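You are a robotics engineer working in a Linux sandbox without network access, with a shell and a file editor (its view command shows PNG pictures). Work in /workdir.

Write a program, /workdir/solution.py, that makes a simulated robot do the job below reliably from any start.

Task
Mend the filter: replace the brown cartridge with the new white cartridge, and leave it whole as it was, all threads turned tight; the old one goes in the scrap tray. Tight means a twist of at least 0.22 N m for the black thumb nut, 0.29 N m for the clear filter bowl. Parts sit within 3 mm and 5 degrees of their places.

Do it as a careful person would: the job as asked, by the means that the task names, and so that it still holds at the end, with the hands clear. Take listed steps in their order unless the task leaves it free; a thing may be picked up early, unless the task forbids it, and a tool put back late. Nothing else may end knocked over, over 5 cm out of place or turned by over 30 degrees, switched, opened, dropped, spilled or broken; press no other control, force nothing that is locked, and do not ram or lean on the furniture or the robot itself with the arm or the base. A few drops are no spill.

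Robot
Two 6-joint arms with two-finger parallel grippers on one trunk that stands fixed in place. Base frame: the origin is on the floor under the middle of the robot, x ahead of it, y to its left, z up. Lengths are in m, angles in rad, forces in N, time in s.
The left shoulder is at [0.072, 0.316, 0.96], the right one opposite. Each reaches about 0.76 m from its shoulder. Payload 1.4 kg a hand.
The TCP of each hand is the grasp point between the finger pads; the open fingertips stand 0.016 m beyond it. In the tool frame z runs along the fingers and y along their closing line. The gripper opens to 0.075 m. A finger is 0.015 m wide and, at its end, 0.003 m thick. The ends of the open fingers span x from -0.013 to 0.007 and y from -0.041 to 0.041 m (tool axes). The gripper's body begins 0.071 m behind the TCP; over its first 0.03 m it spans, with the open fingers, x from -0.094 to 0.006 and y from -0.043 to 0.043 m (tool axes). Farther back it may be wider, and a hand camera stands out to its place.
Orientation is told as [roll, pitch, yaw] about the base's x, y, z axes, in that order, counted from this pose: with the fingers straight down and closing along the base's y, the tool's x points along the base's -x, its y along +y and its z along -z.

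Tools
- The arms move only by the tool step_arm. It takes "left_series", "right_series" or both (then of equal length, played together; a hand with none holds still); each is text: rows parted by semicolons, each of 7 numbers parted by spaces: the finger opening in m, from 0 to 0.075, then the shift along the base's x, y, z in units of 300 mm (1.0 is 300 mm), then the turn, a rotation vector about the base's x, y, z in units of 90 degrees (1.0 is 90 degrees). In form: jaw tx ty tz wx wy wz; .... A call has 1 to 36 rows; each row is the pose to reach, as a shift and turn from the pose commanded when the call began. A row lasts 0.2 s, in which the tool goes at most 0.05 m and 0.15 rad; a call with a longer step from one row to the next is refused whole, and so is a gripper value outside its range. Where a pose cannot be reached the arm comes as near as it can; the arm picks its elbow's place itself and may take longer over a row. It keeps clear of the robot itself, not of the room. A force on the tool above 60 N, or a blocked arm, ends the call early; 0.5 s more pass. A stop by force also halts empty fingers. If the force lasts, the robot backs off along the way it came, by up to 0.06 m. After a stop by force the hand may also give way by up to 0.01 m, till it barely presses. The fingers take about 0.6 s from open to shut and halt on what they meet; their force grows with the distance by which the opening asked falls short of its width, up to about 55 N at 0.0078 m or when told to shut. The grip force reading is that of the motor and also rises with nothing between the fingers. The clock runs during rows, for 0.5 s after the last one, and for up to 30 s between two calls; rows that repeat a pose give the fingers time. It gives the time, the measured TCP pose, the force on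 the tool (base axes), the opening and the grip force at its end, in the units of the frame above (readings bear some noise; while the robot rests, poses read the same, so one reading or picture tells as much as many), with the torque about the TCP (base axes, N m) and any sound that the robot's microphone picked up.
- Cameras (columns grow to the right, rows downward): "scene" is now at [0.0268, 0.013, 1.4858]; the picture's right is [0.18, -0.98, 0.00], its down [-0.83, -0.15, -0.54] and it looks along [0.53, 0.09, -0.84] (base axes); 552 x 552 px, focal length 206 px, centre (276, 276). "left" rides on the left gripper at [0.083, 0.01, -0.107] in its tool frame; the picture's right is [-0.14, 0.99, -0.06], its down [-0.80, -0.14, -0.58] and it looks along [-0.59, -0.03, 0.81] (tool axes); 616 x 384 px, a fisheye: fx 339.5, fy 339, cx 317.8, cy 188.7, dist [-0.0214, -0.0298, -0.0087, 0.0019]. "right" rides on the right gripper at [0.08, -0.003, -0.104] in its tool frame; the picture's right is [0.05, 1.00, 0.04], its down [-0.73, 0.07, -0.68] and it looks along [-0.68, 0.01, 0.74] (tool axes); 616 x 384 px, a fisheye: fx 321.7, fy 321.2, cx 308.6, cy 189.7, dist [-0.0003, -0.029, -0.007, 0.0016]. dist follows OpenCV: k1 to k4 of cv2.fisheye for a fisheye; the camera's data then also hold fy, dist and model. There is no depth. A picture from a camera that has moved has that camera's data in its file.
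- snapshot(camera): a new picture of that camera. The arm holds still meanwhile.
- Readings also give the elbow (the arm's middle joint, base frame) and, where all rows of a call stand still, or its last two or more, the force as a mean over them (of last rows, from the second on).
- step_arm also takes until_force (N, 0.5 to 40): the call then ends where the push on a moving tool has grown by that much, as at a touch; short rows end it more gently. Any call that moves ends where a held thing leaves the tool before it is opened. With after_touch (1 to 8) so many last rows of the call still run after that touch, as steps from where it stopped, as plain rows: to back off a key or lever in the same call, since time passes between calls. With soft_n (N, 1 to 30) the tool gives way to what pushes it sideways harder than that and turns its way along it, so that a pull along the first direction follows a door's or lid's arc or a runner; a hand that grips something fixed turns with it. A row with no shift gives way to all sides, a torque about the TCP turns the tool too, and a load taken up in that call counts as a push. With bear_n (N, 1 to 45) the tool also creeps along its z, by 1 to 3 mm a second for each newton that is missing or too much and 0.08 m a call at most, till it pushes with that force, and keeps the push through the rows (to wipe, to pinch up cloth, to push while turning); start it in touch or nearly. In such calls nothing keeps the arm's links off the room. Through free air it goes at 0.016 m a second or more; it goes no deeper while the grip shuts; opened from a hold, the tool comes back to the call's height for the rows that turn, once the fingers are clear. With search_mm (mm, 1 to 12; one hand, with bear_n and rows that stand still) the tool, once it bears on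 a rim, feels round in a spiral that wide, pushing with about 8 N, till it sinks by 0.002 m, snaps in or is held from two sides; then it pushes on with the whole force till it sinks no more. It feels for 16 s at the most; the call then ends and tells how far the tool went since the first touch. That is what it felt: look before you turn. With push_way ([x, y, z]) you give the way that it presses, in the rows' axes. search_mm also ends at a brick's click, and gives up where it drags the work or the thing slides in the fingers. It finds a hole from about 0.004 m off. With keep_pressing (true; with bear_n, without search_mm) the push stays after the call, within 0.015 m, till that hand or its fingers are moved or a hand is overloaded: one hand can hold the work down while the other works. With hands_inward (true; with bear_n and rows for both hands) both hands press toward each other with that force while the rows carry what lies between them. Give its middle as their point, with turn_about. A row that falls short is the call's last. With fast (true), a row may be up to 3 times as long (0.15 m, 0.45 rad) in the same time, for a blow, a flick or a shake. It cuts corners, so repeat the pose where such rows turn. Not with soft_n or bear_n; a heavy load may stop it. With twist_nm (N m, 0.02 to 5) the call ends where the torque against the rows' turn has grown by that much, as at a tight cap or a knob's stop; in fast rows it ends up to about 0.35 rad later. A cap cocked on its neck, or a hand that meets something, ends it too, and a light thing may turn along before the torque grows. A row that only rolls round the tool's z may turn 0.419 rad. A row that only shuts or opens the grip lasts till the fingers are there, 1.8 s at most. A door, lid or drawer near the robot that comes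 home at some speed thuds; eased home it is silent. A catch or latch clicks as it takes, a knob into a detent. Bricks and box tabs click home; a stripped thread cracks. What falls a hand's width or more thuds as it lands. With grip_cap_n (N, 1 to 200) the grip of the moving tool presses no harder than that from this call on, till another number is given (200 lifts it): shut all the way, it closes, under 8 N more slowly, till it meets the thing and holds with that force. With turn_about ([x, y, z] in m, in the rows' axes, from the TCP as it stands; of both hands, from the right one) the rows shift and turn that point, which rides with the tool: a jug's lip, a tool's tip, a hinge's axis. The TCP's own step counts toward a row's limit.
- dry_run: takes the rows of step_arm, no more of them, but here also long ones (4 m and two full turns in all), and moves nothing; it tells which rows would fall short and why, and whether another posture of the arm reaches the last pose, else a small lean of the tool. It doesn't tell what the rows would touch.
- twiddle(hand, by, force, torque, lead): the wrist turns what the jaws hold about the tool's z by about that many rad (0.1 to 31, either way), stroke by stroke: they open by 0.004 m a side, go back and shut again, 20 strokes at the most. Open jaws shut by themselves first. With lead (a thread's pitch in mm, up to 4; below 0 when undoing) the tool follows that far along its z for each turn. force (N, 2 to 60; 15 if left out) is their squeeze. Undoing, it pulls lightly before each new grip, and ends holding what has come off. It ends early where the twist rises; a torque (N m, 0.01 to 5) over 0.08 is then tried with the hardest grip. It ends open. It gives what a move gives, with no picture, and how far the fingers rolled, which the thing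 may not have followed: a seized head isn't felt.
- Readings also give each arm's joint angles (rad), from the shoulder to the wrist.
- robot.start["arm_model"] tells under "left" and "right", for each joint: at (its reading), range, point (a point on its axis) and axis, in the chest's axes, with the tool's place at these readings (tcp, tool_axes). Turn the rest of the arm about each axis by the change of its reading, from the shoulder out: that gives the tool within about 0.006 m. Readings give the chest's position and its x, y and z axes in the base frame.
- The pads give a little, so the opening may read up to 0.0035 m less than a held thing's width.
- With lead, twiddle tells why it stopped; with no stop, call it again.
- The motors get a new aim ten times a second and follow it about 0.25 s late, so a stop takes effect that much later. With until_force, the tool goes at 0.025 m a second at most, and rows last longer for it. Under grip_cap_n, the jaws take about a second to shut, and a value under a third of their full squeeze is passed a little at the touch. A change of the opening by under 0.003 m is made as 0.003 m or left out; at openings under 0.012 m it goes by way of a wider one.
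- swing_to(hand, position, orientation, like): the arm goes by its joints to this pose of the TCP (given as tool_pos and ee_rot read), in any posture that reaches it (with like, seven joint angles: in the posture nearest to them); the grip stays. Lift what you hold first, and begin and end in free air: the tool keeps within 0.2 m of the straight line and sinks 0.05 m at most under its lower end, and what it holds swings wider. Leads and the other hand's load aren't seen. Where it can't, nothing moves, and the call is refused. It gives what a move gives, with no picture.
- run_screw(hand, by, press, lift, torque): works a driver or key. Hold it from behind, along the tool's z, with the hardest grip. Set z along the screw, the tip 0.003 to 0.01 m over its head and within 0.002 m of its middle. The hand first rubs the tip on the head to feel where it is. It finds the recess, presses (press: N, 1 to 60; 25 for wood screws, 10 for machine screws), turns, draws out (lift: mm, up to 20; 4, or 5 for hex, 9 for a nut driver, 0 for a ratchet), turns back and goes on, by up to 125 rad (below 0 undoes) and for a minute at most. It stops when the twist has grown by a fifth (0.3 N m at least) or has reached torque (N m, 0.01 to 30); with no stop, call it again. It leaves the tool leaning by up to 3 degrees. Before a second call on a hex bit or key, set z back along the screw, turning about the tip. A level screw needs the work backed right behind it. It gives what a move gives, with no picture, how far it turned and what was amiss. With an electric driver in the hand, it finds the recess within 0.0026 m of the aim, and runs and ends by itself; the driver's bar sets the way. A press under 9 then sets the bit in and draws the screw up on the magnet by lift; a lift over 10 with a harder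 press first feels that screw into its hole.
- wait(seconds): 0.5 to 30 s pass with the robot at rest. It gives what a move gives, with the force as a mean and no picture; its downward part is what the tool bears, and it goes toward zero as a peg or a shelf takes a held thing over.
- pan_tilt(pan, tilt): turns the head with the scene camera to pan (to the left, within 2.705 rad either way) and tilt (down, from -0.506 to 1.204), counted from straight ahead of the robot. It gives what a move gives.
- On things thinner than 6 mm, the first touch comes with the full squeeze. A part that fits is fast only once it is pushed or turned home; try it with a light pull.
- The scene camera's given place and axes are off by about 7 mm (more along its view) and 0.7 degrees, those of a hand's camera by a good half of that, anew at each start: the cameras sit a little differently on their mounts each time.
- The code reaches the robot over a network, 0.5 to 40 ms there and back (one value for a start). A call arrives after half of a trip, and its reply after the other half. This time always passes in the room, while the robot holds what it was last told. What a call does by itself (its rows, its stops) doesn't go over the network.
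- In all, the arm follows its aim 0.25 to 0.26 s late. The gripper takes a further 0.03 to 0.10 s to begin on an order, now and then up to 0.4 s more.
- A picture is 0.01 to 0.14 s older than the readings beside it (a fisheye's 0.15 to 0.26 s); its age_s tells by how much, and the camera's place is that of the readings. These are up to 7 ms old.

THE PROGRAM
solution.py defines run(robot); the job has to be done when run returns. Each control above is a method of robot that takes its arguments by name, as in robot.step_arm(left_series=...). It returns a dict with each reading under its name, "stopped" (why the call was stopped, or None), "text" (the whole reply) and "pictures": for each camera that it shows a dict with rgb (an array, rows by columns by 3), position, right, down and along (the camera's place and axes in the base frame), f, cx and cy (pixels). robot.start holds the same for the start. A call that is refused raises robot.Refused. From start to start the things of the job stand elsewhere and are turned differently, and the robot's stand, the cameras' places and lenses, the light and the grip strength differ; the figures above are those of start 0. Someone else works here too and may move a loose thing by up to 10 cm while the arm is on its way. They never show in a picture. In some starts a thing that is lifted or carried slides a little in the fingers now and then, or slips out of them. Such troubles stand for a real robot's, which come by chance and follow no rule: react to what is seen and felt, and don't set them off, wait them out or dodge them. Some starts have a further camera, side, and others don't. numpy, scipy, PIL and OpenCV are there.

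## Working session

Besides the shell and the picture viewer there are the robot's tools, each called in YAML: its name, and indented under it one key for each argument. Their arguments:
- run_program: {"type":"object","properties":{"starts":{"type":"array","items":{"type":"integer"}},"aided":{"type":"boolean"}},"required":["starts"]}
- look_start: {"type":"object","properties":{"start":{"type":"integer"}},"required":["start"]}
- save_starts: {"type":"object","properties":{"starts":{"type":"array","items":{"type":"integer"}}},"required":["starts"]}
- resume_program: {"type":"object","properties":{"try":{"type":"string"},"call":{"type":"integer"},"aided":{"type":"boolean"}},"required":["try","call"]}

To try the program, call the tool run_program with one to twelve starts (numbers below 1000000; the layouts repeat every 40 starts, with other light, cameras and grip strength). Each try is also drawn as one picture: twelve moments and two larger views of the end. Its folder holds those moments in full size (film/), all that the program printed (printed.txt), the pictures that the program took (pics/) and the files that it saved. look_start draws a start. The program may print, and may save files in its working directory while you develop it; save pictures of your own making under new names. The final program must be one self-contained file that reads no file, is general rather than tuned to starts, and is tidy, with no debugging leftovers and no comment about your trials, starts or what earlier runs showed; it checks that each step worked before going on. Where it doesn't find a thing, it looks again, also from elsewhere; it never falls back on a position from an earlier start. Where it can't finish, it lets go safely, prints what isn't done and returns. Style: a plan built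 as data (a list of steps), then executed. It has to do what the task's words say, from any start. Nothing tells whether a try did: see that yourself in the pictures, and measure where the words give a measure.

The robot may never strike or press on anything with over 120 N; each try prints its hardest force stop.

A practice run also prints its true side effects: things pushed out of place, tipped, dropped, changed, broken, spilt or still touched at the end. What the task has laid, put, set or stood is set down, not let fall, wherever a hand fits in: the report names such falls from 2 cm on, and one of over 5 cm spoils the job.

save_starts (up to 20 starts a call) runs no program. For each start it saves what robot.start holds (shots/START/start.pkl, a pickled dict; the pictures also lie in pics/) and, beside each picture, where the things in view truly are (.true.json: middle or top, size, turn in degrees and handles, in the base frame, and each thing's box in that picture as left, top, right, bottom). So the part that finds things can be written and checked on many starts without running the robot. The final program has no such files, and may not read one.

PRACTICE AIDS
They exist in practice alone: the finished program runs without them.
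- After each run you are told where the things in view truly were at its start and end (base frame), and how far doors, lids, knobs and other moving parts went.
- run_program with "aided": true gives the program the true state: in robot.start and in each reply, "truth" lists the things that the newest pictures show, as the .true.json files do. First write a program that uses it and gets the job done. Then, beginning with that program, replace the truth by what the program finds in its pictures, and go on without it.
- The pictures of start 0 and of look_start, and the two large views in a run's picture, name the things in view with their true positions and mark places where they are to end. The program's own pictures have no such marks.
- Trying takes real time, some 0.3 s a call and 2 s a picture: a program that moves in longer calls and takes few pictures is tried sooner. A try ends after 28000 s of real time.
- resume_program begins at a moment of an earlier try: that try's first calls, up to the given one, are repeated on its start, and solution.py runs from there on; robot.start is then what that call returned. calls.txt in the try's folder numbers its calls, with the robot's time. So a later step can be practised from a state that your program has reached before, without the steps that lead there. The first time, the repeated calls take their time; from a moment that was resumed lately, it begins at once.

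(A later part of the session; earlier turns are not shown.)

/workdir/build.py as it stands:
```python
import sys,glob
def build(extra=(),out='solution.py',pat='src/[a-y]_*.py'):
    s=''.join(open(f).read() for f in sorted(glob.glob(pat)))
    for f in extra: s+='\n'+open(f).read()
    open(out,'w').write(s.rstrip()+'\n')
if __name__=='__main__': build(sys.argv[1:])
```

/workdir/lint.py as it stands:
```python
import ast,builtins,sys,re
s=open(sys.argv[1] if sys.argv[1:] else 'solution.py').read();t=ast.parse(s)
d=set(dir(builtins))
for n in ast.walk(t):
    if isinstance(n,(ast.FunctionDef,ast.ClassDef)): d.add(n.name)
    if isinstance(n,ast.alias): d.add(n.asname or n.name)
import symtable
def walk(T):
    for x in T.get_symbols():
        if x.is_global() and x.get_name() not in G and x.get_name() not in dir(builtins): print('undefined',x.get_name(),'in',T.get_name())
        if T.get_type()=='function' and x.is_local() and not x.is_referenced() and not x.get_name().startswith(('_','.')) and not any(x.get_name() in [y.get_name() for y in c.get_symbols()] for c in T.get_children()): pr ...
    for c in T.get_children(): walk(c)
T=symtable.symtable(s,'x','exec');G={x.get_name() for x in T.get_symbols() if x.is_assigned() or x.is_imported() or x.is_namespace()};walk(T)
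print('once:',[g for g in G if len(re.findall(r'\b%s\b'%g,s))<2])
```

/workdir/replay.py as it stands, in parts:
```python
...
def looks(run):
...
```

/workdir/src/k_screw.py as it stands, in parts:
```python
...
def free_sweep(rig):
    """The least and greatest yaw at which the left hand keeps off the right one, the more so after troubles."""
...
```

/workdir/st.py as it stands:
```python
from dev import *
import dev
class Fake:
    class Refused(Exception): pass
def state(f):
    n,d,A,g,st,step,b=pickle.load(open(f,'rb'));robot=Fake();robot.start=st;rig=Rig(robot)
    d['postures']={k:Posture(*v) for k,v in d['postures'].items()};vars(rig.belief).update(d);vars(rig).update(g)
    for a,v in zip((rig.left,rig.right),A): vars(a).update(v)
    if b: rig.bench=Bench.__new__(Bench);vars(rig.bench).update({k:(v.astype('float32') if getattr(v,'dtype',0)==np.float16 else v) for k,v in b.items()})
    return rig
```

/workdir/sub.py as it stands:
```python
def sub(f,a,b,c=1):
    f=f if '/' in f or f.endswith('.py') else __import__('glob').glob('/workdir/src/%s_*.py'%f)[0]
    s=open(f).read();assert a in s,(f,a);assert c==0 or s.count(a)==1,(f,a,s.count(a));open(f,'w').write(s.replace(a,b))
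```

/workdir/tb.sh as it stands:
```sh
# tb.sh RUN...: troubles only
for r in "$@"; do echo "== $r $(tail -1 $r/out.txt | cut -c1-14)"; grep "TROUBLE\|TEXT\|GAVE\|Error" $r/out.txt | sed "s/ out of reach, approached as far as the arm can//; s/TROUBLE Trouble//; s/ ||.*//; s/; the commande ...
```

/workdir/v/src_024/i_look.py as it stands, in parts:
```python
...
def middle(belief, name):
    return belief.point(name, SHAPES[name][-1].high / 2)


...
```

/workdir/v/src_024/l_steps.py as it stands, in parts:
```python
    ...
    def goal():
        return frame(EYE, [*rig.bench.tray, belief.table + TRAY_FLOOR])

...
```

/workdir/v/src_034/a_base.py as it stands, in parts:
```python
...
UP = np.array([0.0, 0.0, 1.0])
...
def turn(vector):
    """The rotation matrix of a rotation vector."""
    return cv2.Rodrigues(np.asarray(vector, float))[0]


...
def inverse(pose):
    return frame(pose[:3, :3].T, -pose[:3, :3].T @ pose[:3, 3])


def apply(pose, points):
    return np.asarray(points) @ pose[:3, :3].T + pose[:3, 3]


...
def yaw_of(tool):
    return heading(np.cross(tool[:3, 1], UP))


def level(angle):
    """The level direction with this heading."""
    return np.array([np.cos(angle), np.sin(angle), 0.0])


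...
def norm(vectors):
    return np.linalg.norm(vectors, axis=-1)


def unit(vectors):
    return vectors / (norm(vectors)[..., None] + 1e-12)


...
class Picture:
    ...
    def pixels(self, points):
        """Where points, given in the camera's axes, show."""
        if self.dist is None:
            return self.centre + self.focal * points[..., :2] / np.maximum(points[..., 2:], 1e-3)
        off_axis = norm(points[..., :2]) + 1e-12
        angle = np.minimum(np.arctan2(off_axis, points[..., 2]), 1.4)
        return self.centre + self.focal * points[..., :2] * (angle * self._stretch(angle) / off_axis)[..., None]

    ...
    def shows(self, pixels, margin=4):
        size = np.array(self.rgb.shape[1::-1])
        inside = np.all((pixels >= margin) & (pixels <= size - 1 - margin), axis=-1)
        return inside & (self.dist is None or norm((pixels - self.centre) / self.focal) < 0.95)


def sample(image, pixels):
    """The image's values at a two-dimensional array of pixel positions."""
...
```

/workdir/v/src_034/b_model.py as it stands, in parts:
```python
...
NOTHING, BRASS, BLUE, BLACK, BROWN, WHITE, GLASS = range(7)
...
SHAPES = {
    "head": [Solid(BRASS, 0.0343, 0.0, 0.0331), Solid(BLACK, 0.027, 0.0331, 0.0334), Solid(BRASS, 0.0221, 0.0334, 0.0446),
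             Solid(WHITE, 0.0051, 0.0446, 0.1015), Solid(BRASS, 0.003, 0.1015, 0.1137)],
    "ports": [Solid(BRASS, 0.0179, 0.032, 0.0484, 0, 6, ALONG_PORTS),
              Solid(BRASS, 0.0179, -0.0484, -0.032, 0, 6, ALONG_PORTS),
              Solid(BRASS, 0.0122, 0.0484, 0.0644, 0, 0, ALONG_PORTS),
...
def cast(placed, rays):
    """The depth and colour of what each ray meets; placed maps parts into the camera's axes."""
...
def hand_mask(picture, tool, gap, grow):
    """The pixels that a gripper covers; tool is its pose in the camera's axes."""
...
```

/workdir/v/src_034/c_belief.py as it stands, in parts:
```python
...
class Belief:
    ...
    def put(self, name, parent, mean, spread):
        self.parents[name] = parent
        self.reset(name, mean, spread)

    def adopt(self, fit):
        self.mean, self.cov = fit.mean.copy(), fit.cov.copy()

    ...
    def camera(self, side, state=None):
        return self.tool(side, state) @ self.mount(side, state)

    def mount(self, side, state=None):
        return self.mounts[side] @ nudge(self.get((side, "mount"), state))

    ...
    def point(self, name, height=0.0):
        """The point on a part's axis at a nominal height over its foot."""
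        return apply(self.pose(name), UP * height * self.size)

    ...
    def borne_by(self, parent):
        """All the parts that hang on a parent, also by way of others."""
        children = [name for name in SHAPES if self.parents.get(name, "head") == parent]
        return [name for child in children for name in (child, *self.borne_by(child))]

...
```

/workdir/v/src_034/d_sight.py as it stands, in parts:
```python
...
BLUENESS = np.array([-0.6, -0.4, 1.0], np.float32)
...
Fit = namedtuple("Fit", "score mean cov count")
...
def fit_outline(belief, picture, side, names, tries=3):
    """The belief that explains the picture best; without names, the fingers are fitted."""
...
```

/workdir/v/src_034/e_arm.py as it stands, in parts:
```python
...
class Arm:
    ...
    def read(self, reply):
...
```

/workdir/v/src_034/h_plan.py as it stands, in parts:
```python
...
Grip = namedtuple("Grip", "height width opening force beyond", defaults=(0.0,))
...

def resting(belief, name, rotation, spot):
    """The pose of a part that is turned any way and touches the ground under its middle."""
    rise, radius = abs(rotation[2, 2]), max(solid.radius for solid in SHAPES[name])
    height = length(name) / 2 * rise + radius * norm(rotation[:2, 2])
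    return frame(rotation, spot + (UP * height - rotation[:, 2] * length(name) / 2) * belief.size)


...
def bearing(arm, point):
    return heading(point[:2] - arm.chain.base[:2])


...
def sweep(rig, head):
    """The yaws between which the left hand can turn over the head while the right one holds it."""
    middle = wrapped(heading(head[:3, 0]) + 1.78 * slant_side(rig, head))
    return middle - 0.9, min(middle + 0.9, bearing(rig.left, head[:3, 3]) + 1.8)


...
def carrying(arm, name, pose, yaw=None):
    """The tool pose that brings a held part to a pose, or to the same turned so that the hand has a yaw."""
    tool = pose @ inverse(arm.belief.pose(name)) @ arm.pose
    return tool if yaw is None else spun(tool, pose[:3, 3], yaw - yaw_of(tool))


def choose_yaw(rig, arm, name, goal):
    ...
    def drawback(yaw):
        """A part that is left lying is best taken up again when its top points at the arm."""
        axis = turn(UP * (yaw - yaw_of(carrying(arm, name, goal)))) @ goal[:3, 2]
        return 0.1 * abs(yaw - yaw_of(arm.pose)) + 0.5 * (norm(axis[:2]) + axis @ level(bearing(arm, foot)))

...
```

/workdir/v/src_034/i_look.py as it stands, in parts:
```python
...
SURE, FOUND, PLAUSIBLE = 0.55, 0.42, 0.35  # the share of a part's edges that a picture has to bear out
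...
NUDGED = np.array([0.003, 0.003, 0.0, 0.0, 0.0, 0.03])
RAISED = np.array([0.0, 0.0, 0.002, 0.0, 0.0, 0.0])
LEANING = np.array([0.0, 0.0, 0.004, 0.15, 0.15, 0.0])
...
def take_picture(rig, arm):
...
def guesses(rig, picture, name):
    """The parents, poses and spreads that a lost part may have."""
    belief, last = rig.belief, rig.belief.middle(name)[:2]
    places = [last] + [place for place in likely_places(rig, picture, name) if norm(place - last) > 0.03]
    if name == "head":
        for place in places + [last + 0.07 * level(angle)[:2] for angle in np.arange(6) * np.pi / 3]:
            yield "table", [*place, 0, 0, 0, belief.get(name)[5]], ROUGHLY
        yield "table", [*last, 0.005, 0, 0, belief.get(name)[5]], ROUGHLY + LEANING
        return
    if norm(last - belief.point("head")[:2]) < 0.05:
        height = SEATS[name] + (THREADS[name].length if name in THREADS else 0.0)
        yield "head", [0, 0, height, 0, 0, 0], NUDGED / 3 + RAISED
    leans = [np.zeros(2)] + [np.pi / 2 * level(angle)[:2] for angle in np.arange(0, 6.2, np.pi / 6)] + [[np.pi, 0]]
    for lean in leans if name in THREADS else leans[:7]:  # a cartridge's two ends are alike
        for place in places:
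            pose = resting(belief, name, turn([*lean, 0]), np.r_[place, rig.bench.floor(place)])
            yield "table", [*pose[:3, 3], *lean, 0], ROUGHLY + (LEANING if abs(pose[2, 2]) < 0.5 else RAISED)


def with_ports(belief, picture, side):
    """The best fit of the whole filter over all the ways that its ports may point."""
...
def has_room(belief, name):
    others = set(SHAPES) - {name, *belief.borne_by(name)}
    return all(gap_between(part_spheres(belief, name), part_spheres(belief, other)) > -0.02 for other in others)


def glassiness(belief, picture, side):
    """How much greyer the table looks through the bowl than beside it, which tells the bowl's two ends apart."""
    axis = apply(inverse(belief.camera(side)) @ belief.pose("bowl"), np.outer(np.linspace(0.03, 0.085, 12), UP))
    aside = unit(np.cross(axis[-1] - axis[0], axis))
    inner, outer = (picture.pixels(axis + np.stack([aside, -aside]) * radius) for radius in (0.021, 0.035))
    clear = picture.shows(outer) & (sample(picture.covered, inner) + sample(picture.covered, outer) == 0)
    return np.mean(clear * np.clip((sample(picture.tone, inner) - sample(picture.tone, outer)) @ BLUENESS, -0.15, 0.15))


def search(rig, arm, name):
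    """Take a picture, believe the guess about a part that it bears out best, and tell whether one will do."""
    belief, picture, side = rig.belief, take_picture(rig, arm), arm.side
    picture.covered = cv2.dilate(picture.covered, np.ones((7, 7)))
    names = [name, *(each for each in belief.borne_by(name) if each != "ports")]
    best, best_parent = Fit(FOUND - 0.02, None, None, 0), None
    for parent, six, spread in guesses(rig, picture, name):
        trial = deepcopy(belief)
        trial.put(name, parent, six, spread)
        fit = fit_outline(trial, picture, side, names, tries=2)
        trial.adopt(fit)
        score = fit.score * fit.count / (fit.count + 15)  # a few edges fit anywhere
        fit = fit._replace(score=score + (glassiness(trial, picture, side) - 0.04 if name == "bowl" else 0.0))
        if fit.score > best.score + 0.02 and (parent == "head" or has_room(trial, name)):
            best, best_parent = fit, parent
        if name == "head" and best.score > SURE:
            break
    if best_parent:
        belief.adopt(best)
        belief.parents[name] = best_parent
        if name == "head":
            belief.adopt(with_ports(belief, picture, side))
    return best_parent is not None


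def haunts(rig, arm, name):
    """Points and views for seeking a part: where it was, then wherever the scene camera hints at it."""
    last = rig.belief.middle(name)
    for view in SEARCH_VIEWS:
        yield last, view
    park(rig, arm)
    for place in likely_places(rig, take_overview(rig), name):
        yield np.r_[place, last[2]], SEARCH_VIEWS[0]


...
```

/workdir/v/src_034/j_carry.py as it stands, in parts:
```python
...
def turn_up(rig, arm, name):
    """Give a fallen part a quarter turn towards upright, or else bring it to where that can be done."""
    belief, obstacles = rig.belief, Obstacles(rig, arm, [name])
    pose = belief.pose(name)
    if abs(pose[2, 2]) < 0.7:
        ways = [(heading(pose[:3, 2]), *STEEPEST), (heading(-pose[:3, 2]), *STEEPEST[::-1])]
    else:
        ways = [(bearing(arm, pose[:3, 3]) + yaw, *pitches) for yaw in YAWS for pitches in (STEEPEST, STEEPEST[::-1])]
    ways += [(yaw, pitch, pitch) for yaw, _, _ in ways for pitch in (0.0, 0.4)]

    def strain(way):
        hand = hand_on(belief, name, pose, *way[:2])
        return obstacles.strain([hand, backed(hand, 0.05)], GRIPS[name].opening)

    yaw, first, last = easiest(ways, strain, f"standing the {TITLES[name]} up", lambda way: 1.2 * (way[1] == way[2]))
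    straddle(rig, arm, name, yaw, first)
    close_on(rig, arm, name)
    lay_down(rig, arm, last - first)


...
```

View /tmp/m.png

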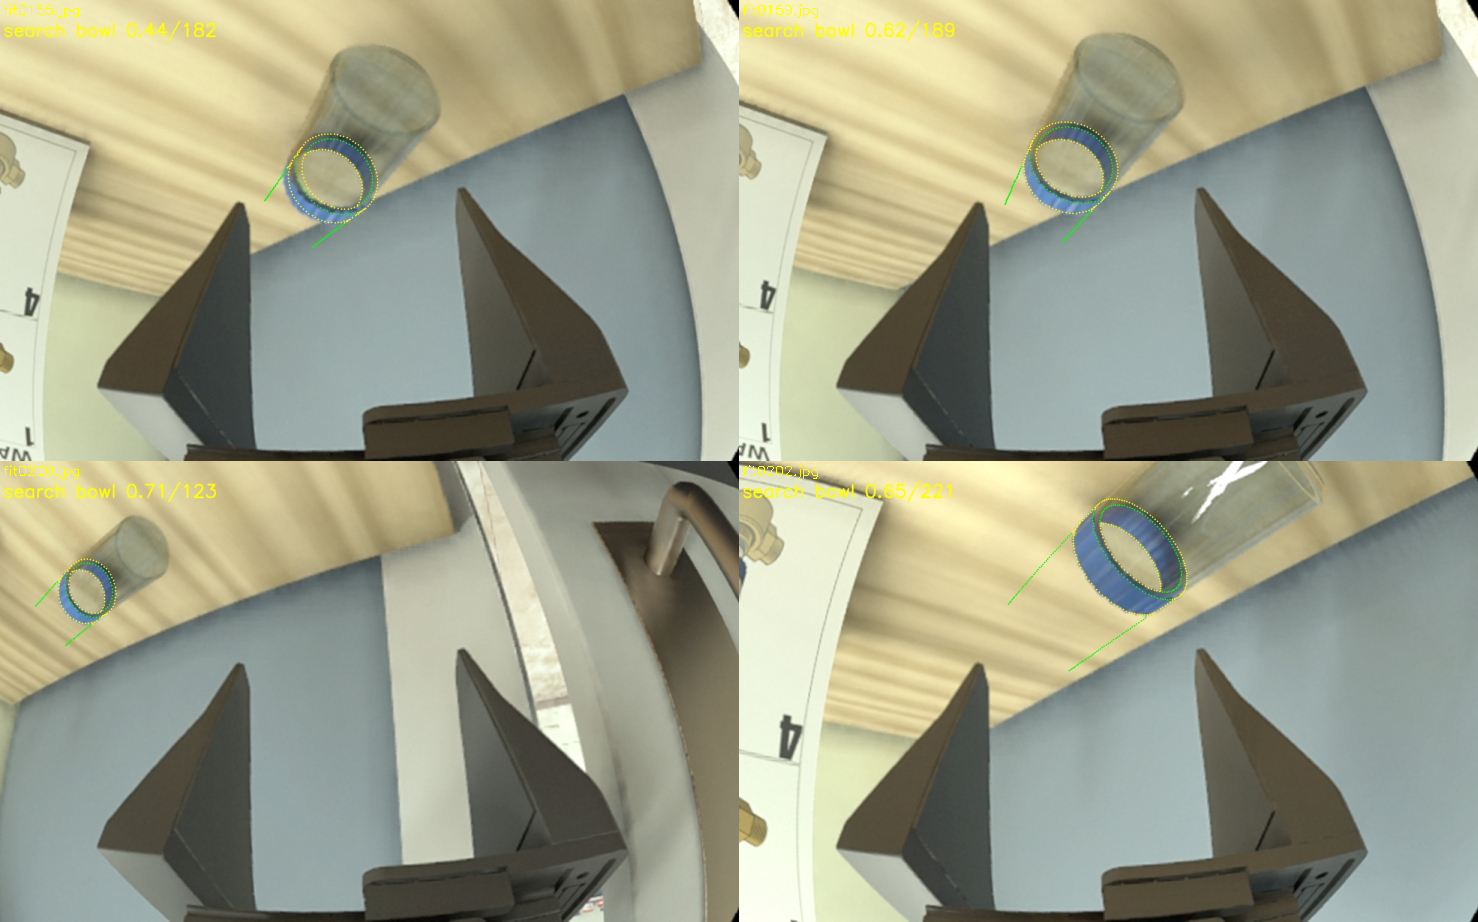

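```bash
cd /workdir && cat > e_.py <<'E'
from sub import sub
s=open('src/i_look.py').read()
a=s.index('def glassiness');b=s.index('def haunts')
s=s[:a]+'''def glassiness(belief, picture, side):
    """How much greyer the table looks through the bowl's glass than beside it."""
    pose = inverse(belief.camera(side)) @ belief.pose("bowl")
    axis = apply(pose, np.outer(np.linspace(0.03, 0.085, 12), UP))
    aside = unit(np.cross(axis[-1] - axis[0], axis))
    inner, outer = (np.vstack([axis + aside * radius, axis - aside * radius]) for radius in (0.021, 0.035))
    clear = cast({"bowl": pose}, unit(inner))[1] == NOTHING
    inner, outer = picture.pixels(inner[None]), picture.pixels(outer[None])
    clear = clear & picture.shows(outer) & (sample(picture.covered, inner) + sample(picture.covered, outer) == 0)
    return np.mean(clear * np.clip((sample(picture.tone, inner) - sample(picture.tone, outer)) @ BLUENESS, -0.15, 0.15))


def with_glass(belief, picture, side):
    """The fit of a lying bowl with its glass on the likelier end of its collar."""
    flipped, (_, _, height, *lean, yaw) = deepcopy(belief), belief.get("bowl")
    flipped.put("bowl", "table", [*belief.point("bowl", SHAPES["bowl"][0].high)[:2], height, *np.negative(lean), yaw],
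                NUDGED + LEANING / 3)
    return fit_outline(max(belief, flipped, key=lambda each: glassiness(each, picture, side)), picture, side, ["bowl"])


def search(rig, arm, name):
    """Take a picture, believe the guess about a part that it bears out best, and tell whether one will do."""
    belief, picture, side = rig.belief, take_picture(rig, arm), arm.side
    picture.covered = cv2.dilate(picture.covered, np.ones((7, 7)))
    names = [name, *(each for each in belief.borne_by(name) if each != "ports")]
    best, best_parent = Fit(FOUND - 0.02, None, None, 0), None
    for parent, six, spread in guesses(rig, picture, name):
        trial = deepcopy(belief)
        trial.put(name, parent, six, spread)
        fit = fit_outline(trial, picture, side, names, tries=2)
        trial.adopt(fit)
        fit = fit._replace(score=fit.score * fit.count / (fit.count + 15))  # a few edges fit anywhere
        if fit.score > best.score + 0.02 and (parent == "head" or has_room(trial, name)):
            best, best_parent = fit, parent
        if name == "head" and best.score > SURE:
            break
    if best_parent:
        belief.adopt(best)
        belief.parents[name] = best_parent
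        if name == "head":
            belief.adopt(with_ports(belief, picture, side))
        if name == "bowl" and lies(belief.pose(name)):
            belief.adopt(with_glass(belief, picture, side))
    return best_parent is not None


'''+s[b:]
s=s.replace("(LEANING if abs(pose[2, 2]) < 0.5 else RAISED)","(LEANING if lies(pose) else RAISED)")
open('src/i_look.py','w').write(s)
sub('h','''def resting(belief''','''def lies(pose):
    return abs(pose[2, 2]) < 0.7


def resting(belief''')
sub('j','''    if abs(pose[2, 2]) < 0.7:''','''    if lies(pose):''')
sub('h','''        """A part that is left lying is best taken up again when its top points at the arm."""
        axis = turn(UP * (yaw - yaw_of(carrying(arm, name, goal)))) @ goal[:3, 2]
        return 0.1 * abs(yaw - yaw_of(arm.pose)) + 0.5 * (norm(axis[:2]) + axis @ level(bearing(arm, foot)))''',
'''        """A part that is left lying is best stood up when it lies in line with the arm."""
        axis = turn(UP * (yaw - yaw_of(carrying(arm, name, goal)))) @ goal[:3, 2]
        return 0.1 * abs(yaw - yaw_of(arm.pose)) + 1.5 * abs(axis @ level(bearing(arm, foot) + np.pi / 2))''')
E
python e_.py; cat dev.py; cat > t12.py <<'E'
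# replays bowl searches
from replay import *
from st import state
import dev,glob
g0=dev.glassiness
def gl(*a):
    r=g0(*a);print('%.3f'%r,end=' ');return r
dev.glassiness=gl
for run in sys.argv[1:]:
    b=state(sorted(glob.glob(run+'/s[4-9].pkl')+glob.glob(run+'/s1[0-2].pkl')+glob.glob(run+'/x*.pkl'))[0]).bench
    for kw,get,T in looks(run):
        if kw['kind']!='search' or kw['name']!='bowl': continue
        rig,P=get();rig.bench=b;arm=getattr(rig,kw['side']);B=rig.belief
        P.covered|=hand_mask(P,inverse(B.mount(arm.side)),arm.gap,3)
        dev.take_picture=lambda *a:P
        ok=dev.search(rig,arm,'bowl');t=T['clear filter bowl']
        print(run[5:],kw['n'],ok,'err',np.round((B.middle('bowl')-t['centre'])*1e3),t['tilt'],flush=True)
E
export OMP_NUM_THREADS=1 OPENBLAS_NUM_THREADS=1; (timeout 550 python t12.py runs/034_start16 > /tmp/a.txt 2>&1 &) ; timeout 550 python t12.py runs/031_start7 runs/033_start7; sleep 100; cat /tmp/a.txt
```

```text
import pickle,glob,json,sys,time,os
for _f in sorted(glob.glob('/workdir/src/[a-y]_*.py')): exec(compile(open(_f).read(),_f,'exec'))
from lib0 import load,rpy2R
from mont import mont,plot
from truths import T as TRUE
np.set_printoptions(precision=4,suppress=True,linewidth=170)
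def draw(belief,P,side,names,state=None,k=3,half=None):
    o=Outline(belief,P,side,names,belief.mean if state is None else state);u=o.pixels(o.state)
    im=cv2.resize((255*(P.rgb[...,::-1]/255)**.75).astype('uint8'),None,fx=k,fy=k,interpolation=cv2.INTER_CUBIC)
    for p,kd in zip(u,o.kinds): cv2.circle(im,(int(p[0]*k+k/2),int(p[1]*k+k/2)),1,[(0,255,0),(0,255,255),(0,0,255)][kd],-1)
    if half:
        c=((u.min(0)+u.max(0))/2*k).astype(int) if len(u) else np.array([308*k,192*k]); im=np.pad(im,((half*k,)*2,(half*k,)*2,(0,0)))[c[1]:c[1]+2*half*k,c[0]:c[0]+2*half*k]
    return im
0.131 0.006 031_start7 320 True err [11.  6. -3.] 90
0.009 0.127 031_start7 322 True err [13.  5. -2.] 90
0.150 -0.034 031_start7 324 True err [16.  6. -3.] 90
0.009 0.128 031_start7 326 True err [14.  6. -2.] 90
0.112 0.014 031_start7 328 True err [15.  6. -4.] 90
0.006 0.013 031_start7 330 True err [  -8. -137.    3.] 90
0.130 0.006 031_start7 336 True err [14.  6. -2.] 90
0.008 0.129 031_start7 338 True err [14.  7. -1.] 90
0.009 0.118 031_start7 344 True err [13.  6. -1.] 90
0.011 0.100 031_start7 346 True err [13.  5. -1.] 90
0.123 0.007 031_start7 359 True err [13.  6. -2.] 90
0.007 0.150 031_start7 361 True err [12.  6. -1.] 90
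0.148 -0.034 031_start7 363 True err [18.  9. -3.] 90
0.006 0.150 031_start7 365 True err [13.  6. -2.] 90
0.114 0.012 031_start7 367 True err [15.  5. -3.] 90
0.007 0.150 031_start7 369 True err [13.  6. -2.] 90
0.015 0.104 031_start7 375 True err [12.  6. -2.] 90
0.011 0.100 031_start7 377 True err [14.  6. -1.] 90
0.012 0.114 031_start7 393 True err [12.  7. -2.] 90
0.007 0.100 031_start7 395 True err [13.  6. -1.] 90
0.122 0.010 031_start7 407 True err [13.  6. -2.] 90
0.150 0.010 031_start7 409 True err [13.  6. -2.] 90
0.066 0.010 034_start16 88 True err [-11.   9.  -1.] 90
0.114 0.004 034_start16 90 True err [-14.   7.   1.] 90
0.121 -0.012 034_start16 107 True err [-14.   9.   1.] 90
0.127 0.003 034_start16 109 True err [-14.   8.   2.] 90
0.111 0.007 034_start16 122 True err [-14.   9.   1.] 90
0.127 0.004 034_start16 124 True err [-13.   8.   1.] 90
0.125 -0.029 034_start16 138 True err [-14.  10.   1.] 90
0.118 0.006 034_start16 140 True err [-13.   9.   2.] 90
0.133 0.009 034_start16 153 True err [-10.   9.   1.] 90
034_start16 155 False err [-11.   9.   1.] 90
0.138 -0.048 034_start16 157 True err [-7. 11. -1.] 90
0.024 0.127 034_start16 159 True err [-9.  9.  2.] 90
0.120 0.009 034_start16 161 True err [-7. 11. -1.] 90
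0.110 0.019 034_start16 163 True err [-9.  9.  4.] 90
0.129 0.016 034_start16 176 True err [-8.  9.  1.] 90
-0.020 0.122 034_start16 178 True err [-8.  8.  2.] 90
0.150 0.001 034_start16 180 True err [-5. 10. -1.] 90
-0.029 0.123 034_start16 182 True err [-7.  9.  3.] 90
0.123 0.017 034_start16 184 True err [-5. 11. -1.] 90
-0.022 0.121 034_start16 186 True err [-8.  9.  2.] 90
0.131 0.017 034_start16 192 True err [-7.  9.  1.] 90
-0.003 0.122 034_start16 194 True err [-7. 10.  3.] 90
0.123 0.019 034_start16 196 True err [-5. 10.  0.] 90
-0.020 0.122 034_start16 198 True err [-7. 11.  3.] 90
0.034 0.096 034_start16 200 True err [-7. 14.  0.] 90
0.017 0.074 034_start16 202 True err [-8.  8.  3.] 90
0.124 0.018 034_start16 216 True err [-7. 10.  2.] 90
-0.029 0.121 034_start16 218 True err [-7. 11.  3.] 90
0.148 -0.003 034_start16 220 True err [-6. 12.  1.] 90
-0.027 0.123 034_start16 222 True err [-7. 11.  3.] 90
0.129 0.015 034_start16 224 True err [-7. 11.  1.] 90
-0.026 0.123 034_start16 226 True err [-7. 12.  3.] 90
034_start16 241 True err [-10.  11.  -2.] 0
034_start16 243 True err [-10.  10.   0.] 0Traceback (most recent call last):
  File "/workdir/t12.py", line 11, in <module>
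    for kw,get,T in looks(run):
                    ~~~~~^^^^^
  File "/workdir/replay.py", line 9, in looks
    L=load(run);rig=mkrig(L[0][2]);F=sorted(f for f in glob.glob(run+'/pics/*.png') if not os.path.basename(f).startswith('000'));k=-1;truth={}
                    ~~~~~^^^^^^^^^
  File "/workdir/scenes.py", line 5, in mkrig
    st=dict(st,pictures={k:dict(v,rgb=np.zeros((4,4,3))) for k,v in st['pictures'].items()});return Rig(Fake(st))
                                                                                                    ~~~^^^^^^^^^^
  File "/workdir/src/e_arm.py", line 120, in __init__
    self.left, self.right = (Arm(robot.start, side, self.belief) for side in ("left", "right"))
    ^^^^^^^^^^^^^^^^^^^^^
  File "/workdir/src/e_arm.py", line 120, in <genexpr>
    self.left, self.right = (Arm(robot.start, side, self.belief) for side in ("left", "right"))
                             ~~~^^^^^^^^^^^^^^^^^^^^^^^^^^^^^^^^
  File "/workdir/src/e_arm.py", line 27, in __init__
    belief.mounts[side] = inverse(self.chain.forward(self.joints)) @ Picture(start["pictures"][side]).pose
                                                                             ~~~~~~~~~~~~~~~~~^^^^^^
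KeyError: 'left'
```

```bash
cd /workdir && cat > e_.py <<'E'
from sub import sub
sub('h','"nut": Grip(0.019, 0.0266, 0.044, 35, 0.01)','"nut": Grip(0.02, 0.0266, 0.044, 35, 0.011)')
E
python e_.py; cat > t14.py <<'E'
from st import *
for s in '034_start24/s4 031_start12/s10 034_start18/s4 031_start7/s4 034_start16/s4 034_start37/s4'.split():
    rig=state('runs/%s.pkl'%s);t=time.time();print(s,np.round(sweep(rig,rig.belief.pose('head')),2),free_sweep(rig),round(time.time()-t,2))
E
python t14.py; python build.py devlib.py trace.py; python lint.py | grep -v unused; cp -r src v/src_035
```

```text
034_start24/s4 [0.35 1.73] [0.5201 1.7269] 0.08
031_start12/s10 [0.42 1.78] [0.703  1.7769] 0.08
034_start18/s4 [-0.01  1.52] [0.1179 1.5212] 0.07
031_start7/s4 [-0.32  1.31] [-0.2485  1.3109] 0.07
034_start16/s4 [0.06 1.81] [0.0621 1.8118] 0.08
034_start37/s4 [-0.16  1.21] [-0.1608  1.206 ] 0.07
undefined BLOB in main
undefined HOOK in main
once: ['tr']
```

run_program:
  starts: [24,25,26,27,28,29,30,32,33,34,35,36]
  aided: true

```text
start 24: the program ran to its end; ended at 988 s after 392 calls; force stops 0; side effects: none; picture: runs/035_start24/film.png
truly, at the start (base frame, m): brass filter head middle [0.513, 0.299, 0.795], turned -58.0 degrees; white cartridge middle [0.424, -0.233, 0.775], turned -38.0 degrees; black thumb nut middle [0.513, 0.299, 0.85], turned 144.0 degrees; clear filter bowl middle [0.513, 0.299, 0.821], turned -58.0 degrees; brown cartridge middle [0.513, 0.299, 0.812], turned -58.0 degrees; scrap tray top [0.453, 0.083, 0.741], turned 175.0 degrees; scrap tray middle [0.453, 0.083, 0.749], turned 175.0 degrees; hall door middle [-0.063, 0.795, 1.003], turned to 0.0 degrees (shut 0.0, open 100.0); filter parts tray middle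 [0.534, -0.181, 0.744], turned -103.0 degrees
truly, at the end (base frame, m): brass filter head middle [0.512, 0.295, 0.795], turned -58.0 degrees; white cartridge middle [0.511, 0.296, 0.812], turned -71.0 degrees; black thumb nut middle [0.512, 0.295, 0.848], turned 11.0 degrees; clear filter bowl middle [0.512, 0.295, 0.821], turned 24.0 degrees; brown cartridge middle [0.447, 0.081, 0.771], turned -24.0 degrees; scrap tray top [0.453, 0.083, 0.741], turned 175.0 degrees
truly, parts that move: hall door turns from 0 (shut) to 100 (open) degrees: 0 at the start, 0 to 0 on the way, 0 at the end

start 25: the program ran to its end; ended at 930 s after 378 calls; force stops 0; side effects: none; picture: runs/035_start25/film.png
truly, at the start (base frame, m): brass filter head middle [0.358, 0.136, 0.805], turned -34.0 degrees; white cartridge middle [0.325, -0.351, 0.785], turned -74.0 degrees; black thumb nut middle [0.358, 0.136, 0.858], turned -34.0 degrees; clear filter bowl middle [0.358, 0.136, 0.831], turned 48.0 degrees; brown cartridge middle [0.358, 0.136, 0.821], turned -34.0 degrees; scrap tray top [0.349, -0.063, 0.751], turned -102.0 degrees; scrap tray middle [0.349, -0.063, 0.759], turned -102.0 degrees; filter parts tray middle [0.4, -0.322, 0.754], turned -100.0 degrees; filter leaflet middle [0.602, 0.101, 0.879], turned -101.0 degrees
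truly, at the end (base frame, m): brass filter head middle [0.36, 0.136, 0.805], turned -33.0 degrees; white cartridge middle [0.36, 0.135, 0.821], turned -62.0 degrees; black thumb nut middle [0.36, 0.136, 0.858], turned 62.0 degrees; clear filter bowl middle [0.36, 0.136, 0.831], turned -162.0 degrees; brown cartridge middle [0.349, -0.064, 0.78], turned -80.0 degrees; scrap tray top [0.349, -0.063, 0.751], turned -102.0 degrees; grey spacer middle [0.596, -0.431, 1.454], turned -102.0 degrees; short yellow arm middle [0.569, -0.556, 1.469], turned -102.0 degrees; right sock tree tray middle [0.662, -0.527, 1.44], turned -102.0 degrees

start 26: the program ran to its end; ended at 987 s after 417 calls; force stops 0; side effects: none; picture: runs/035_start26/film.png
truly, at the start (base frame, m): brass filter head middle [0.534, 0.286, 0.807], turned -117.0 degrees; white cartridge middle [0.444, -0.166, 0.788], turned -147.0 degrees; black thumb nut middle [0.534, 0.286, 0.861], turned -117.0 degrees; clear filter bowl middle [0.534, 0.286, 0.833], turned -117.0 degrees; brown cartridge middle [0.534, 0.286, 0.824], turned -117.0 degrees; scrap tray top [0.41, 0.131, 0.753], turned -89.0 degrees; filter parts tray middle [0.582, -0.142, 0.756], turned -113.0 degrees; scrap tray middle [0.41, 0.131, 0.761], turned -89.0 degrees
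truly, at the end (base frame, m): brass filter head middle [0.532, 0.288, 0.807], turned -117.0 degrees; white cartridge middle [0.532, 0.288, 0.824], turned -33.0 degrees; black thumb nut middle [0.532, 0.288, 0.861], turned -28.0 degrees; clear filter bowl middle [0.532, 0.288, 0.833], turned 73.0 degrees; brown cartridge middle [0.406, 0.134, 0.782], turned -119.0 degrees; scrap tray top [0.41, 0.131, 0.753], turned -89.0 degrees

start 27: the program ran to its end; ended at 1174 s after 446 calls; force stops 0; side effects: none; picture: runs/035_start27/film.png
truly, at the start (base frame, m): brass filter head middle [0.38, 0.413, 0.802], turned -120.0 degrees; white cartridge middle [0.461, -0.148, 0.785], turned -146.0 degrees; black thumb nut middle [0.38, 0.413, 0.853], turned -120.0 degrees; clear filter bowl middle [0.38, 0.413, 0.827], turned -120.0 degrees; brown cartridge middle [0.38, 0.413, 0.818], turned -120.0 degrees; scrap tray top [0.392, 0.206, 0.752], turned -108.0 degrees; filter parts tray middle [0.529, -0.137, 0.755], turned -87.0 degrees; scrap tray middle [0.392, 0.206, 0.761], turned -108.0 degrees; filter leaflet middle [0.678, 0.317, 0.883], turned -96.0 degrees
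truly, at the end (base frame, m): brass filter head middle [0.38, 0.412, 0.802], turned -120.0 degrees; white cartridge middle [0.38, 0.413, 0.818], turned -132.0 degrees; black thumb nut middle [0.38, 0.412, 0.853], turned -100.0 degrees; clear filter bowl middle [0.38, 0.412, 0.827], turned -45.0 degrees; brown cartridge middle [0.39, 0.205, 0.78], turned -117.0 degrees; scrap tray top [0.392, 0.206, 0.752], turned -108.0 degrees

start 28: the program ran to its end; ended at 1068 s after 408 calls; force stops 0; side effects: none; picture: runs/035_start28/film.png
truly, at the start (base frame, m): brass filter head middle [0.452, 0.388, 0.788], turned -35.0 degrees; white cartridge middle [0.397, -0.268, 0.77], turned 119.0 degrees; black thumb nut middle [0.452, 0.388, 0.839], turned 113.0 degrees; clear filter bowl middle [0.452, 0.388, 0.814], turned 145.0 degrees; brown cartridge middle [0.452, 0.388, 0.804], turned -35.0 degrees; scrap tray top [0.413, 0.102, 0.737], turned 47.0 degrees; scrap tray middle [0.413, 0.102, 0.744], turned 47.0 degrees; filter parts tray middle [0.471, -0.208, 0.74], turned -90.0 degrees; filter leaflet middle [0.702, 0.173, 0.862], turned -117.0 degrees
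truly, at the end (base frame, m): brass filter head middle [0.454, 0.389, 0.788], turned -35.0 degrees; white cartridge middle [0.454, 0.389, 0.804], turned 102.0 degrees; black thumb nut middle [0.454, 0.389, 0.839], turned 23.0 degrees; clear filter bowl middle [0.454, 0.389, 0.812], turned -5.0 degrees; brown cartridge middle [0.409, 0.102, 0.765], turned -46.0 degrees; scrap tray top [0.413, 0.102, 0.737], turned 47.0 degrees; grey spacer middle [0.679, -0.3, 1.443], turned -102.0 degrees; short yellow arm middle [0.649, -0.437, 1.459], turned -102.0 degrees

start 29: the program ran to its end; ended at 879 s after 376 calls; force stops 0; side effects: none; picture: runs/035_start29/film.png
truly, at the start (base frame, m): brass filter head middle [0.45, 0.262, 0.803], turned -38.0 degrees; white cartridge middle [0.49, -0.278, 0.783], turned -135.0 degrees; black thumb nut middle [0.45, 0.262, 0.858], turned -74.0 degrees; clear filter bowl middle [0.45, 0.262, 0.828], turned -38.0 degrees; brown cartridge middle [0.45, 0.262, 0.819], turned -38.0 degrees; scrap tray top [0.432, 0.036, 0.748], turned 19.0 degrees; scrap tray middle [0.432, 0.036, 0.756], turned 19.0 degrees
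truly, at the end (base frame, m): brass filter head middle [0.45, 0.261, 0.803], turned -37.0 degrees; white cartridge middle [0.45, 0.261, 0.819], turned -91.0 degrees; black thumb nut middle [0.45, 0.261, 0.856], turned -8.0 degrees; clear filter bowl middle [0.45, 0.261, 0.828], turned 98.0 degrees; brown cartridge middle [0.431, 0.031, 0.778], turned 23.0 degrees; scrap tray top [0.432, 0.036, 0.749], turned 19.0 degrees

start 30: the program ran to its end; ended at 923 s after 360 calls; force stops 0; side effects: none; picture: runs/035_start30/film.png
truly, at the start (base frame, m): brass filter head middle [0.375, 0.241, 0.8], turned -125.0 degrees; white cartridge middle [0.365, -0.233, 0.78], turned 49.0 degrees; black thumb nut middle [0.375, 0.241, 0.856], turned -134.0 degrees; clear filter bowl middle [0.375, 0.241, 0.826], turned -125.0 degrees; brown cartridge middle [0.375, 0.241, 0.817], turned -125.0 degrees; scrap tray top [0.375, 0.032, 0.746], turned 170.0 degrees; scrap tray middle [0.375, 0.032, 0.754], turned 170.0 degrees; filter parts tray middle [0.462, -0.224, 0.748], turned -100.0 degrees; filter leaflet middle [0.675, 0.18, 0.865], turned -92.0 degrees
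truly, at the end (base frame, m): brass filter head middle [0.376, 0.24, 0.8], turned -126.0 degrees; white cartridge middle [0.376, 0.241, 0.817], turned 119.0 degrees; black thumb nut middle [0.376, 0.24, 0.854], turned -113.0 degrees; clear filter bowl middle [0.376, 0.24, 0.826], turned -78.0 degrees; brown cartridge middle [0.372, 0.027, 0.775], turned -163.0 degrees; scrap tray top [0.375, 0.032, 0.746], turned 170.0 degrees; grey spacer middle [0.667, -0.343, 1.452], turned -98.0 degrees; short yellow arm middle [0.646, -0.485, 1.469], turned -98.0 degrees

start 32: the program ran to its end; ended at 892 s after 385 calls; force stops 0; side effects: none; picture: runs/035_start32/film.png
truly, at the start (base frame, m): brass filter head middle [0.405, 0.391, 0.789], turned -82.0 degrees; white cartridge middle [0.508, -0.211, 0.769], turned -178.0 degrees; black thumb nut middle [0.405, 0.391, 0.842], turned -82.0 degrees; clear filter bowl middle [0.405, 0.391, 0.816], turned 145.0 degrees; brown cartridge middle [0.405, 0.391, 0.805], turned -82.0 degrees; scrap tray top [0.524, 0.086, 0.735], turned -172.0 degrees; filter parts tray middle [0.617, -0.165, 0.738], turned -79.0 degrees; hall door middle [-0.192, 0.661, 0.996], turned to 0.0 degrees (shut 0.0, open 100.0); scrap tray middle [0.524, 0.086, 0.744], turned -172.0 degrees
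truly, at the end (base frame, m): brass filter head middle [0.405, 0.39, 0.789], turned -82.0 degrees; white cartridge middle [0.405, 0.39, 0.805], turned 108.0 degrees; black thumb nut middle [0.405, 0.39, 0.842], turned 26.0 degrees; clear filter bowl middle [0.405, 0.39, 0.814], turned 45.0 degrees; brown cartridge middle [0.511, 0.086, 0.764], turned 34.0 degrees
truly, parts that move: hall door turns from 0 (shut) to 100 (open) degrees: 0 at the start, 0 to 0 on the way, 0 at the end

start 33: the program ran to its end; ended at 897 s after 389 calls; force stops 0; side effects: none; picture: runs/035_start33/film.png
truly, at the start (base frame, m): brass filter head middle [0.445, 0.223, 0.79], turned -117.0 degrees; white cartridge middle [0.362, -0.303, 0.772], turned -39.0 degrees; black thumb nut middle [0.445, 0.223, 0.842], turned 112.0 degrees; clear filter bowl middle [0.445, 0.223, 0.815], turned -117.0 degrees; brown cartridge middle [0.445, 0.223, 0.806], turned -117.0 degrees; scrap tray top [0.408, 0.056, 0.739], turned 12.0 degrees; scrap tray middle [0.408, 0.056, 0.748], turned 12.0 degrees; filter parts tray middle [0.439, -0.228, 0.742], turned -102.0 degrees; filter leaflet middle [0.657, 0.136, 0.868], turned -104.0 degrees
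truly, at the end (base frame, m): brass filter head middle [0.446, 0.223, 0.79], turned -117.0 degrees; white cartridge middle [0.446, 0.223, 0.806], turned 90.0 degrees; black thumb nut middle [0.446, 0.223, 0.841], turned -143.0 degrees; clear filter bowl middle [0.446, 0.223, 0.815], turned -118.0 degrees; brown cartridge middle [0.409, 0.05, 0.767], turned 134.0 degrees; scrap tray top [0.408, 0.056, 0.739], turned 12.0 degrees; grey spacer middle [0.663, -0.366, 1.443], turned -103.0 degrees; short yellow arm middle [0.634, -0.496, 1.459], turned -103.0 degrees

start 34: the program ran to its end; ended at 898 s after 408 calls; force stops 0; side effects: none; picture: runs/035_start34/film.png
truly, at the start (base frame, m): brass filter head middle [0.442, 0.236, 0.793], turned -70.0 degrees; white cartridge middle [0.449, -0.283, 0.773], turned -37.0 degrees; black thumb nut middle [0.442, 0.236, 0.848], turned -162.0 degrees; clear filter bowl middle [0.442, 0.236, 0.819], turned -70.0 degrees; brown cartridge middle [0.442, 0.236, 0.81], turned -70.0 degrees; scrap tray top [0.458, 0.077, 0.738], turned -93.0 degrees; scrap tray middle [0.458, 0.077, 0.747], turned -93.0 degrees; filter parts tray middle [0.579, -0.196, 0.742], turned -101.0 degrees; filter leaflet middle [0.719, 0.188, 0.87], turned -102.0 degrees
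truly, at the end (base frame, m): brass filter head middle [0.446, 0.236, 0.793], turned -71.0 degrees; white cartridge middle [0.446, 0.236, 0.81], turned -71.0 degrees; black thumb nut middle [0.446, 0.236, 0.847], turned -6.0 degrees; clear filter bowl middle [0.446, 0.236, 0.819], turned 2.0 degrees; brown cartridge middle [0.456, 0.079, 0.768], turned -43.0 degrees; scrap tray top [0.458, 0.077, 0.738], turned -93.0 degrees

start 35: the program ran to its end; ended at 968 s after 416 calls; force stops 0; side effects: none; picture: runs/035_start35/film.png
truly, at the start (base frame, m): brass filter head middle [0.393, 0.321, 0.791], turned -77.0 degrees; white cartridge middle [0.514, -0.208, 0.772], turned 140.0 degrees; black thumb nut middle [0.393, 0.321, 0.842], turned -77.0 degrees; clear filter bowl middle [0.393, 0.321, 0.816], turned 8.0 degrees; brown cartridge middle [0.393, 0.321, 0.807], turned -77.0 degrees; scrap tray top [0.443, 0.12, 0.74], turned -88.0 degrees; scrap tray middle [0.443, 0.12, 0.749], turned -88.0 degrees; filter parts tray middle [0.565, -0.134, 0.743], turned -75.0 degrees
truly, at the end (base frame, m): brass filter head middle [0.394, 0.321, 0.791], turned -77.0 degrees; white cartridge middle [0.395, 0.321, 0.807], turned 75.0 degrees; black thumb nut middle [0.394, 0.321, 0.842], turned -11.0 degrees; clear filter bowl middle [0.394, 0.321, 0.816], turned 31.0 degrees; brown cartridge middle [0.443, 0.115, 0.768], turned -26.0 degrees; scrap tray top [0.443, 0.12, 0.74], turned -88.0 degrees

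start 36: the program ran to its end; ended at 976 s after 448 calls; force stops 0; side effects: none; picture: runs/035_start36/film.png
truly, at the start (base frame, m): brass filter head middle [0.423, 0.0, 0.796], turned -159.0 degrees; white cartridge middle [0.115, -0.53, 0.777], turned -88.0 degrees; black thumb nut middle [0.423, 0.0, 0.848], turned -159.0 degrees; clear filter bowl middle [0.423, 0.0, 0.822], turned -43.0 degrees; brown cartridge middle [0.423, 0.0, 0.812], turned -159.0 degrees; scrap tray top [0.263, -0.195, 0.743], turned -165.0 degrees; scrap tray middle [0.263, -0.195, 0.751], turned -165.0 degrees; hall door middle [0.291, 0.661, 1.004], turned to 0.0 degrees (shut 0.0, open 100.0); filter leaflet middle [0.568, -0.293, 0.868], turned -151.0 degrees; filter parts tray middle [0.191, -0.489, 0.746], turned -124.0 degrees
truly, at the end (base frame, m): brass filter head middle [0.421, 0.001, 0.796], turned -159.0 degrees; white cartridge middle [0.422, 0.001, 0.812], turned 161.0 degrees; black thumb nut middle [0.421, 0.001, 0.848], turned -124.0 degrees; clear filter bowl middle [0.421, 0.001, 0.821], turned -101.0 degrees; brown cartridge middle [0.258, -0.197, 0.772], turned -120.0 degrees; scrap tray top [0.263, -0.195, 0.743], turned -165.0 degrees; white tree stand middle [0.68, -0.418, 1.511], turned -135.0 degrees
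truly, parts that move: hall door turns from 0 (shut) to 100 (open) degrees: 0 at the start, 0 to 0 on the way, 0 at the end
```

```bash
cd /workdir; ./tb.sh runs/035*
```

```text
== runs/035_start24 real time 2034
== runs/035_start25 real time 1835
#277 t695 ('the bowl is not where it should be') check<seen_grip<straddle<take<take_for_fitting<start_thread<screw_on
== runs/035_start26 real time 1961
== runs/035_start27 real time 2573
#199 t553 ('the white cartridge has moved') seen_grip<straddle<take<take_for_fitting<fit_cartridge
== runs/035_start28 real time 2375
== runs/035_start29 real time 1743
#99 t227   TEXT None ["left hand: row 1 (row 1: the arm can't take that pose from this posture; short by 0.0 m and 0.052 rad)"]
== runs/035_start30 real time 1854
== runs/035_start32 real time 1755
== runs/035_start33 real time 1812
== runs/035_start34 real time 1903
#258 t533 ('the thumb nut has not caught its thread') start_thread<screw_on
== runs/035_start35 real time 1969
#69 t131   TEXT None ["left hand: row 1 (row 1: the arm can't take that pose from this posture; short by 0.0 m and 0.052 rad)"]
#93 t202   TEXT None ['the left forearm leant on something, up to 9 N']
#107 t223   TEXT None ["left hand: row 1 (row 1: the arm can't take that pose from this posture; short by 0.0 m and 0.052 rad)"]
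== runs/035_start36 real time 1914
#64 t120   TEXT None ["left hand: row 1 (row 1: the arm can't take that pose from this posture; short by 0.0 m and 0.052 rad)"]
#80 t161   TEXT None ["left hand: row 1 (row 1: the arm can't take that pose from this posture; short by 0.0 m and 0.07 rad)"]
#83 t169   TEXT None ["left hand: row 1 (row 1: the arm can't take that pose from this posture; short by 0.0 m and 0.052 rad)"]
#179 t401   TEXT None ["left hand: row 1 (row 1: the arm can't take that pose from this posture; short by 0.0 m and 0.07 rad)"]
#421 t934   TEXT stopped in row 5 (left hand): the held thing left the tool
#422 t935 ('stopped in row 5 (left hand): the held thing left the tool
```

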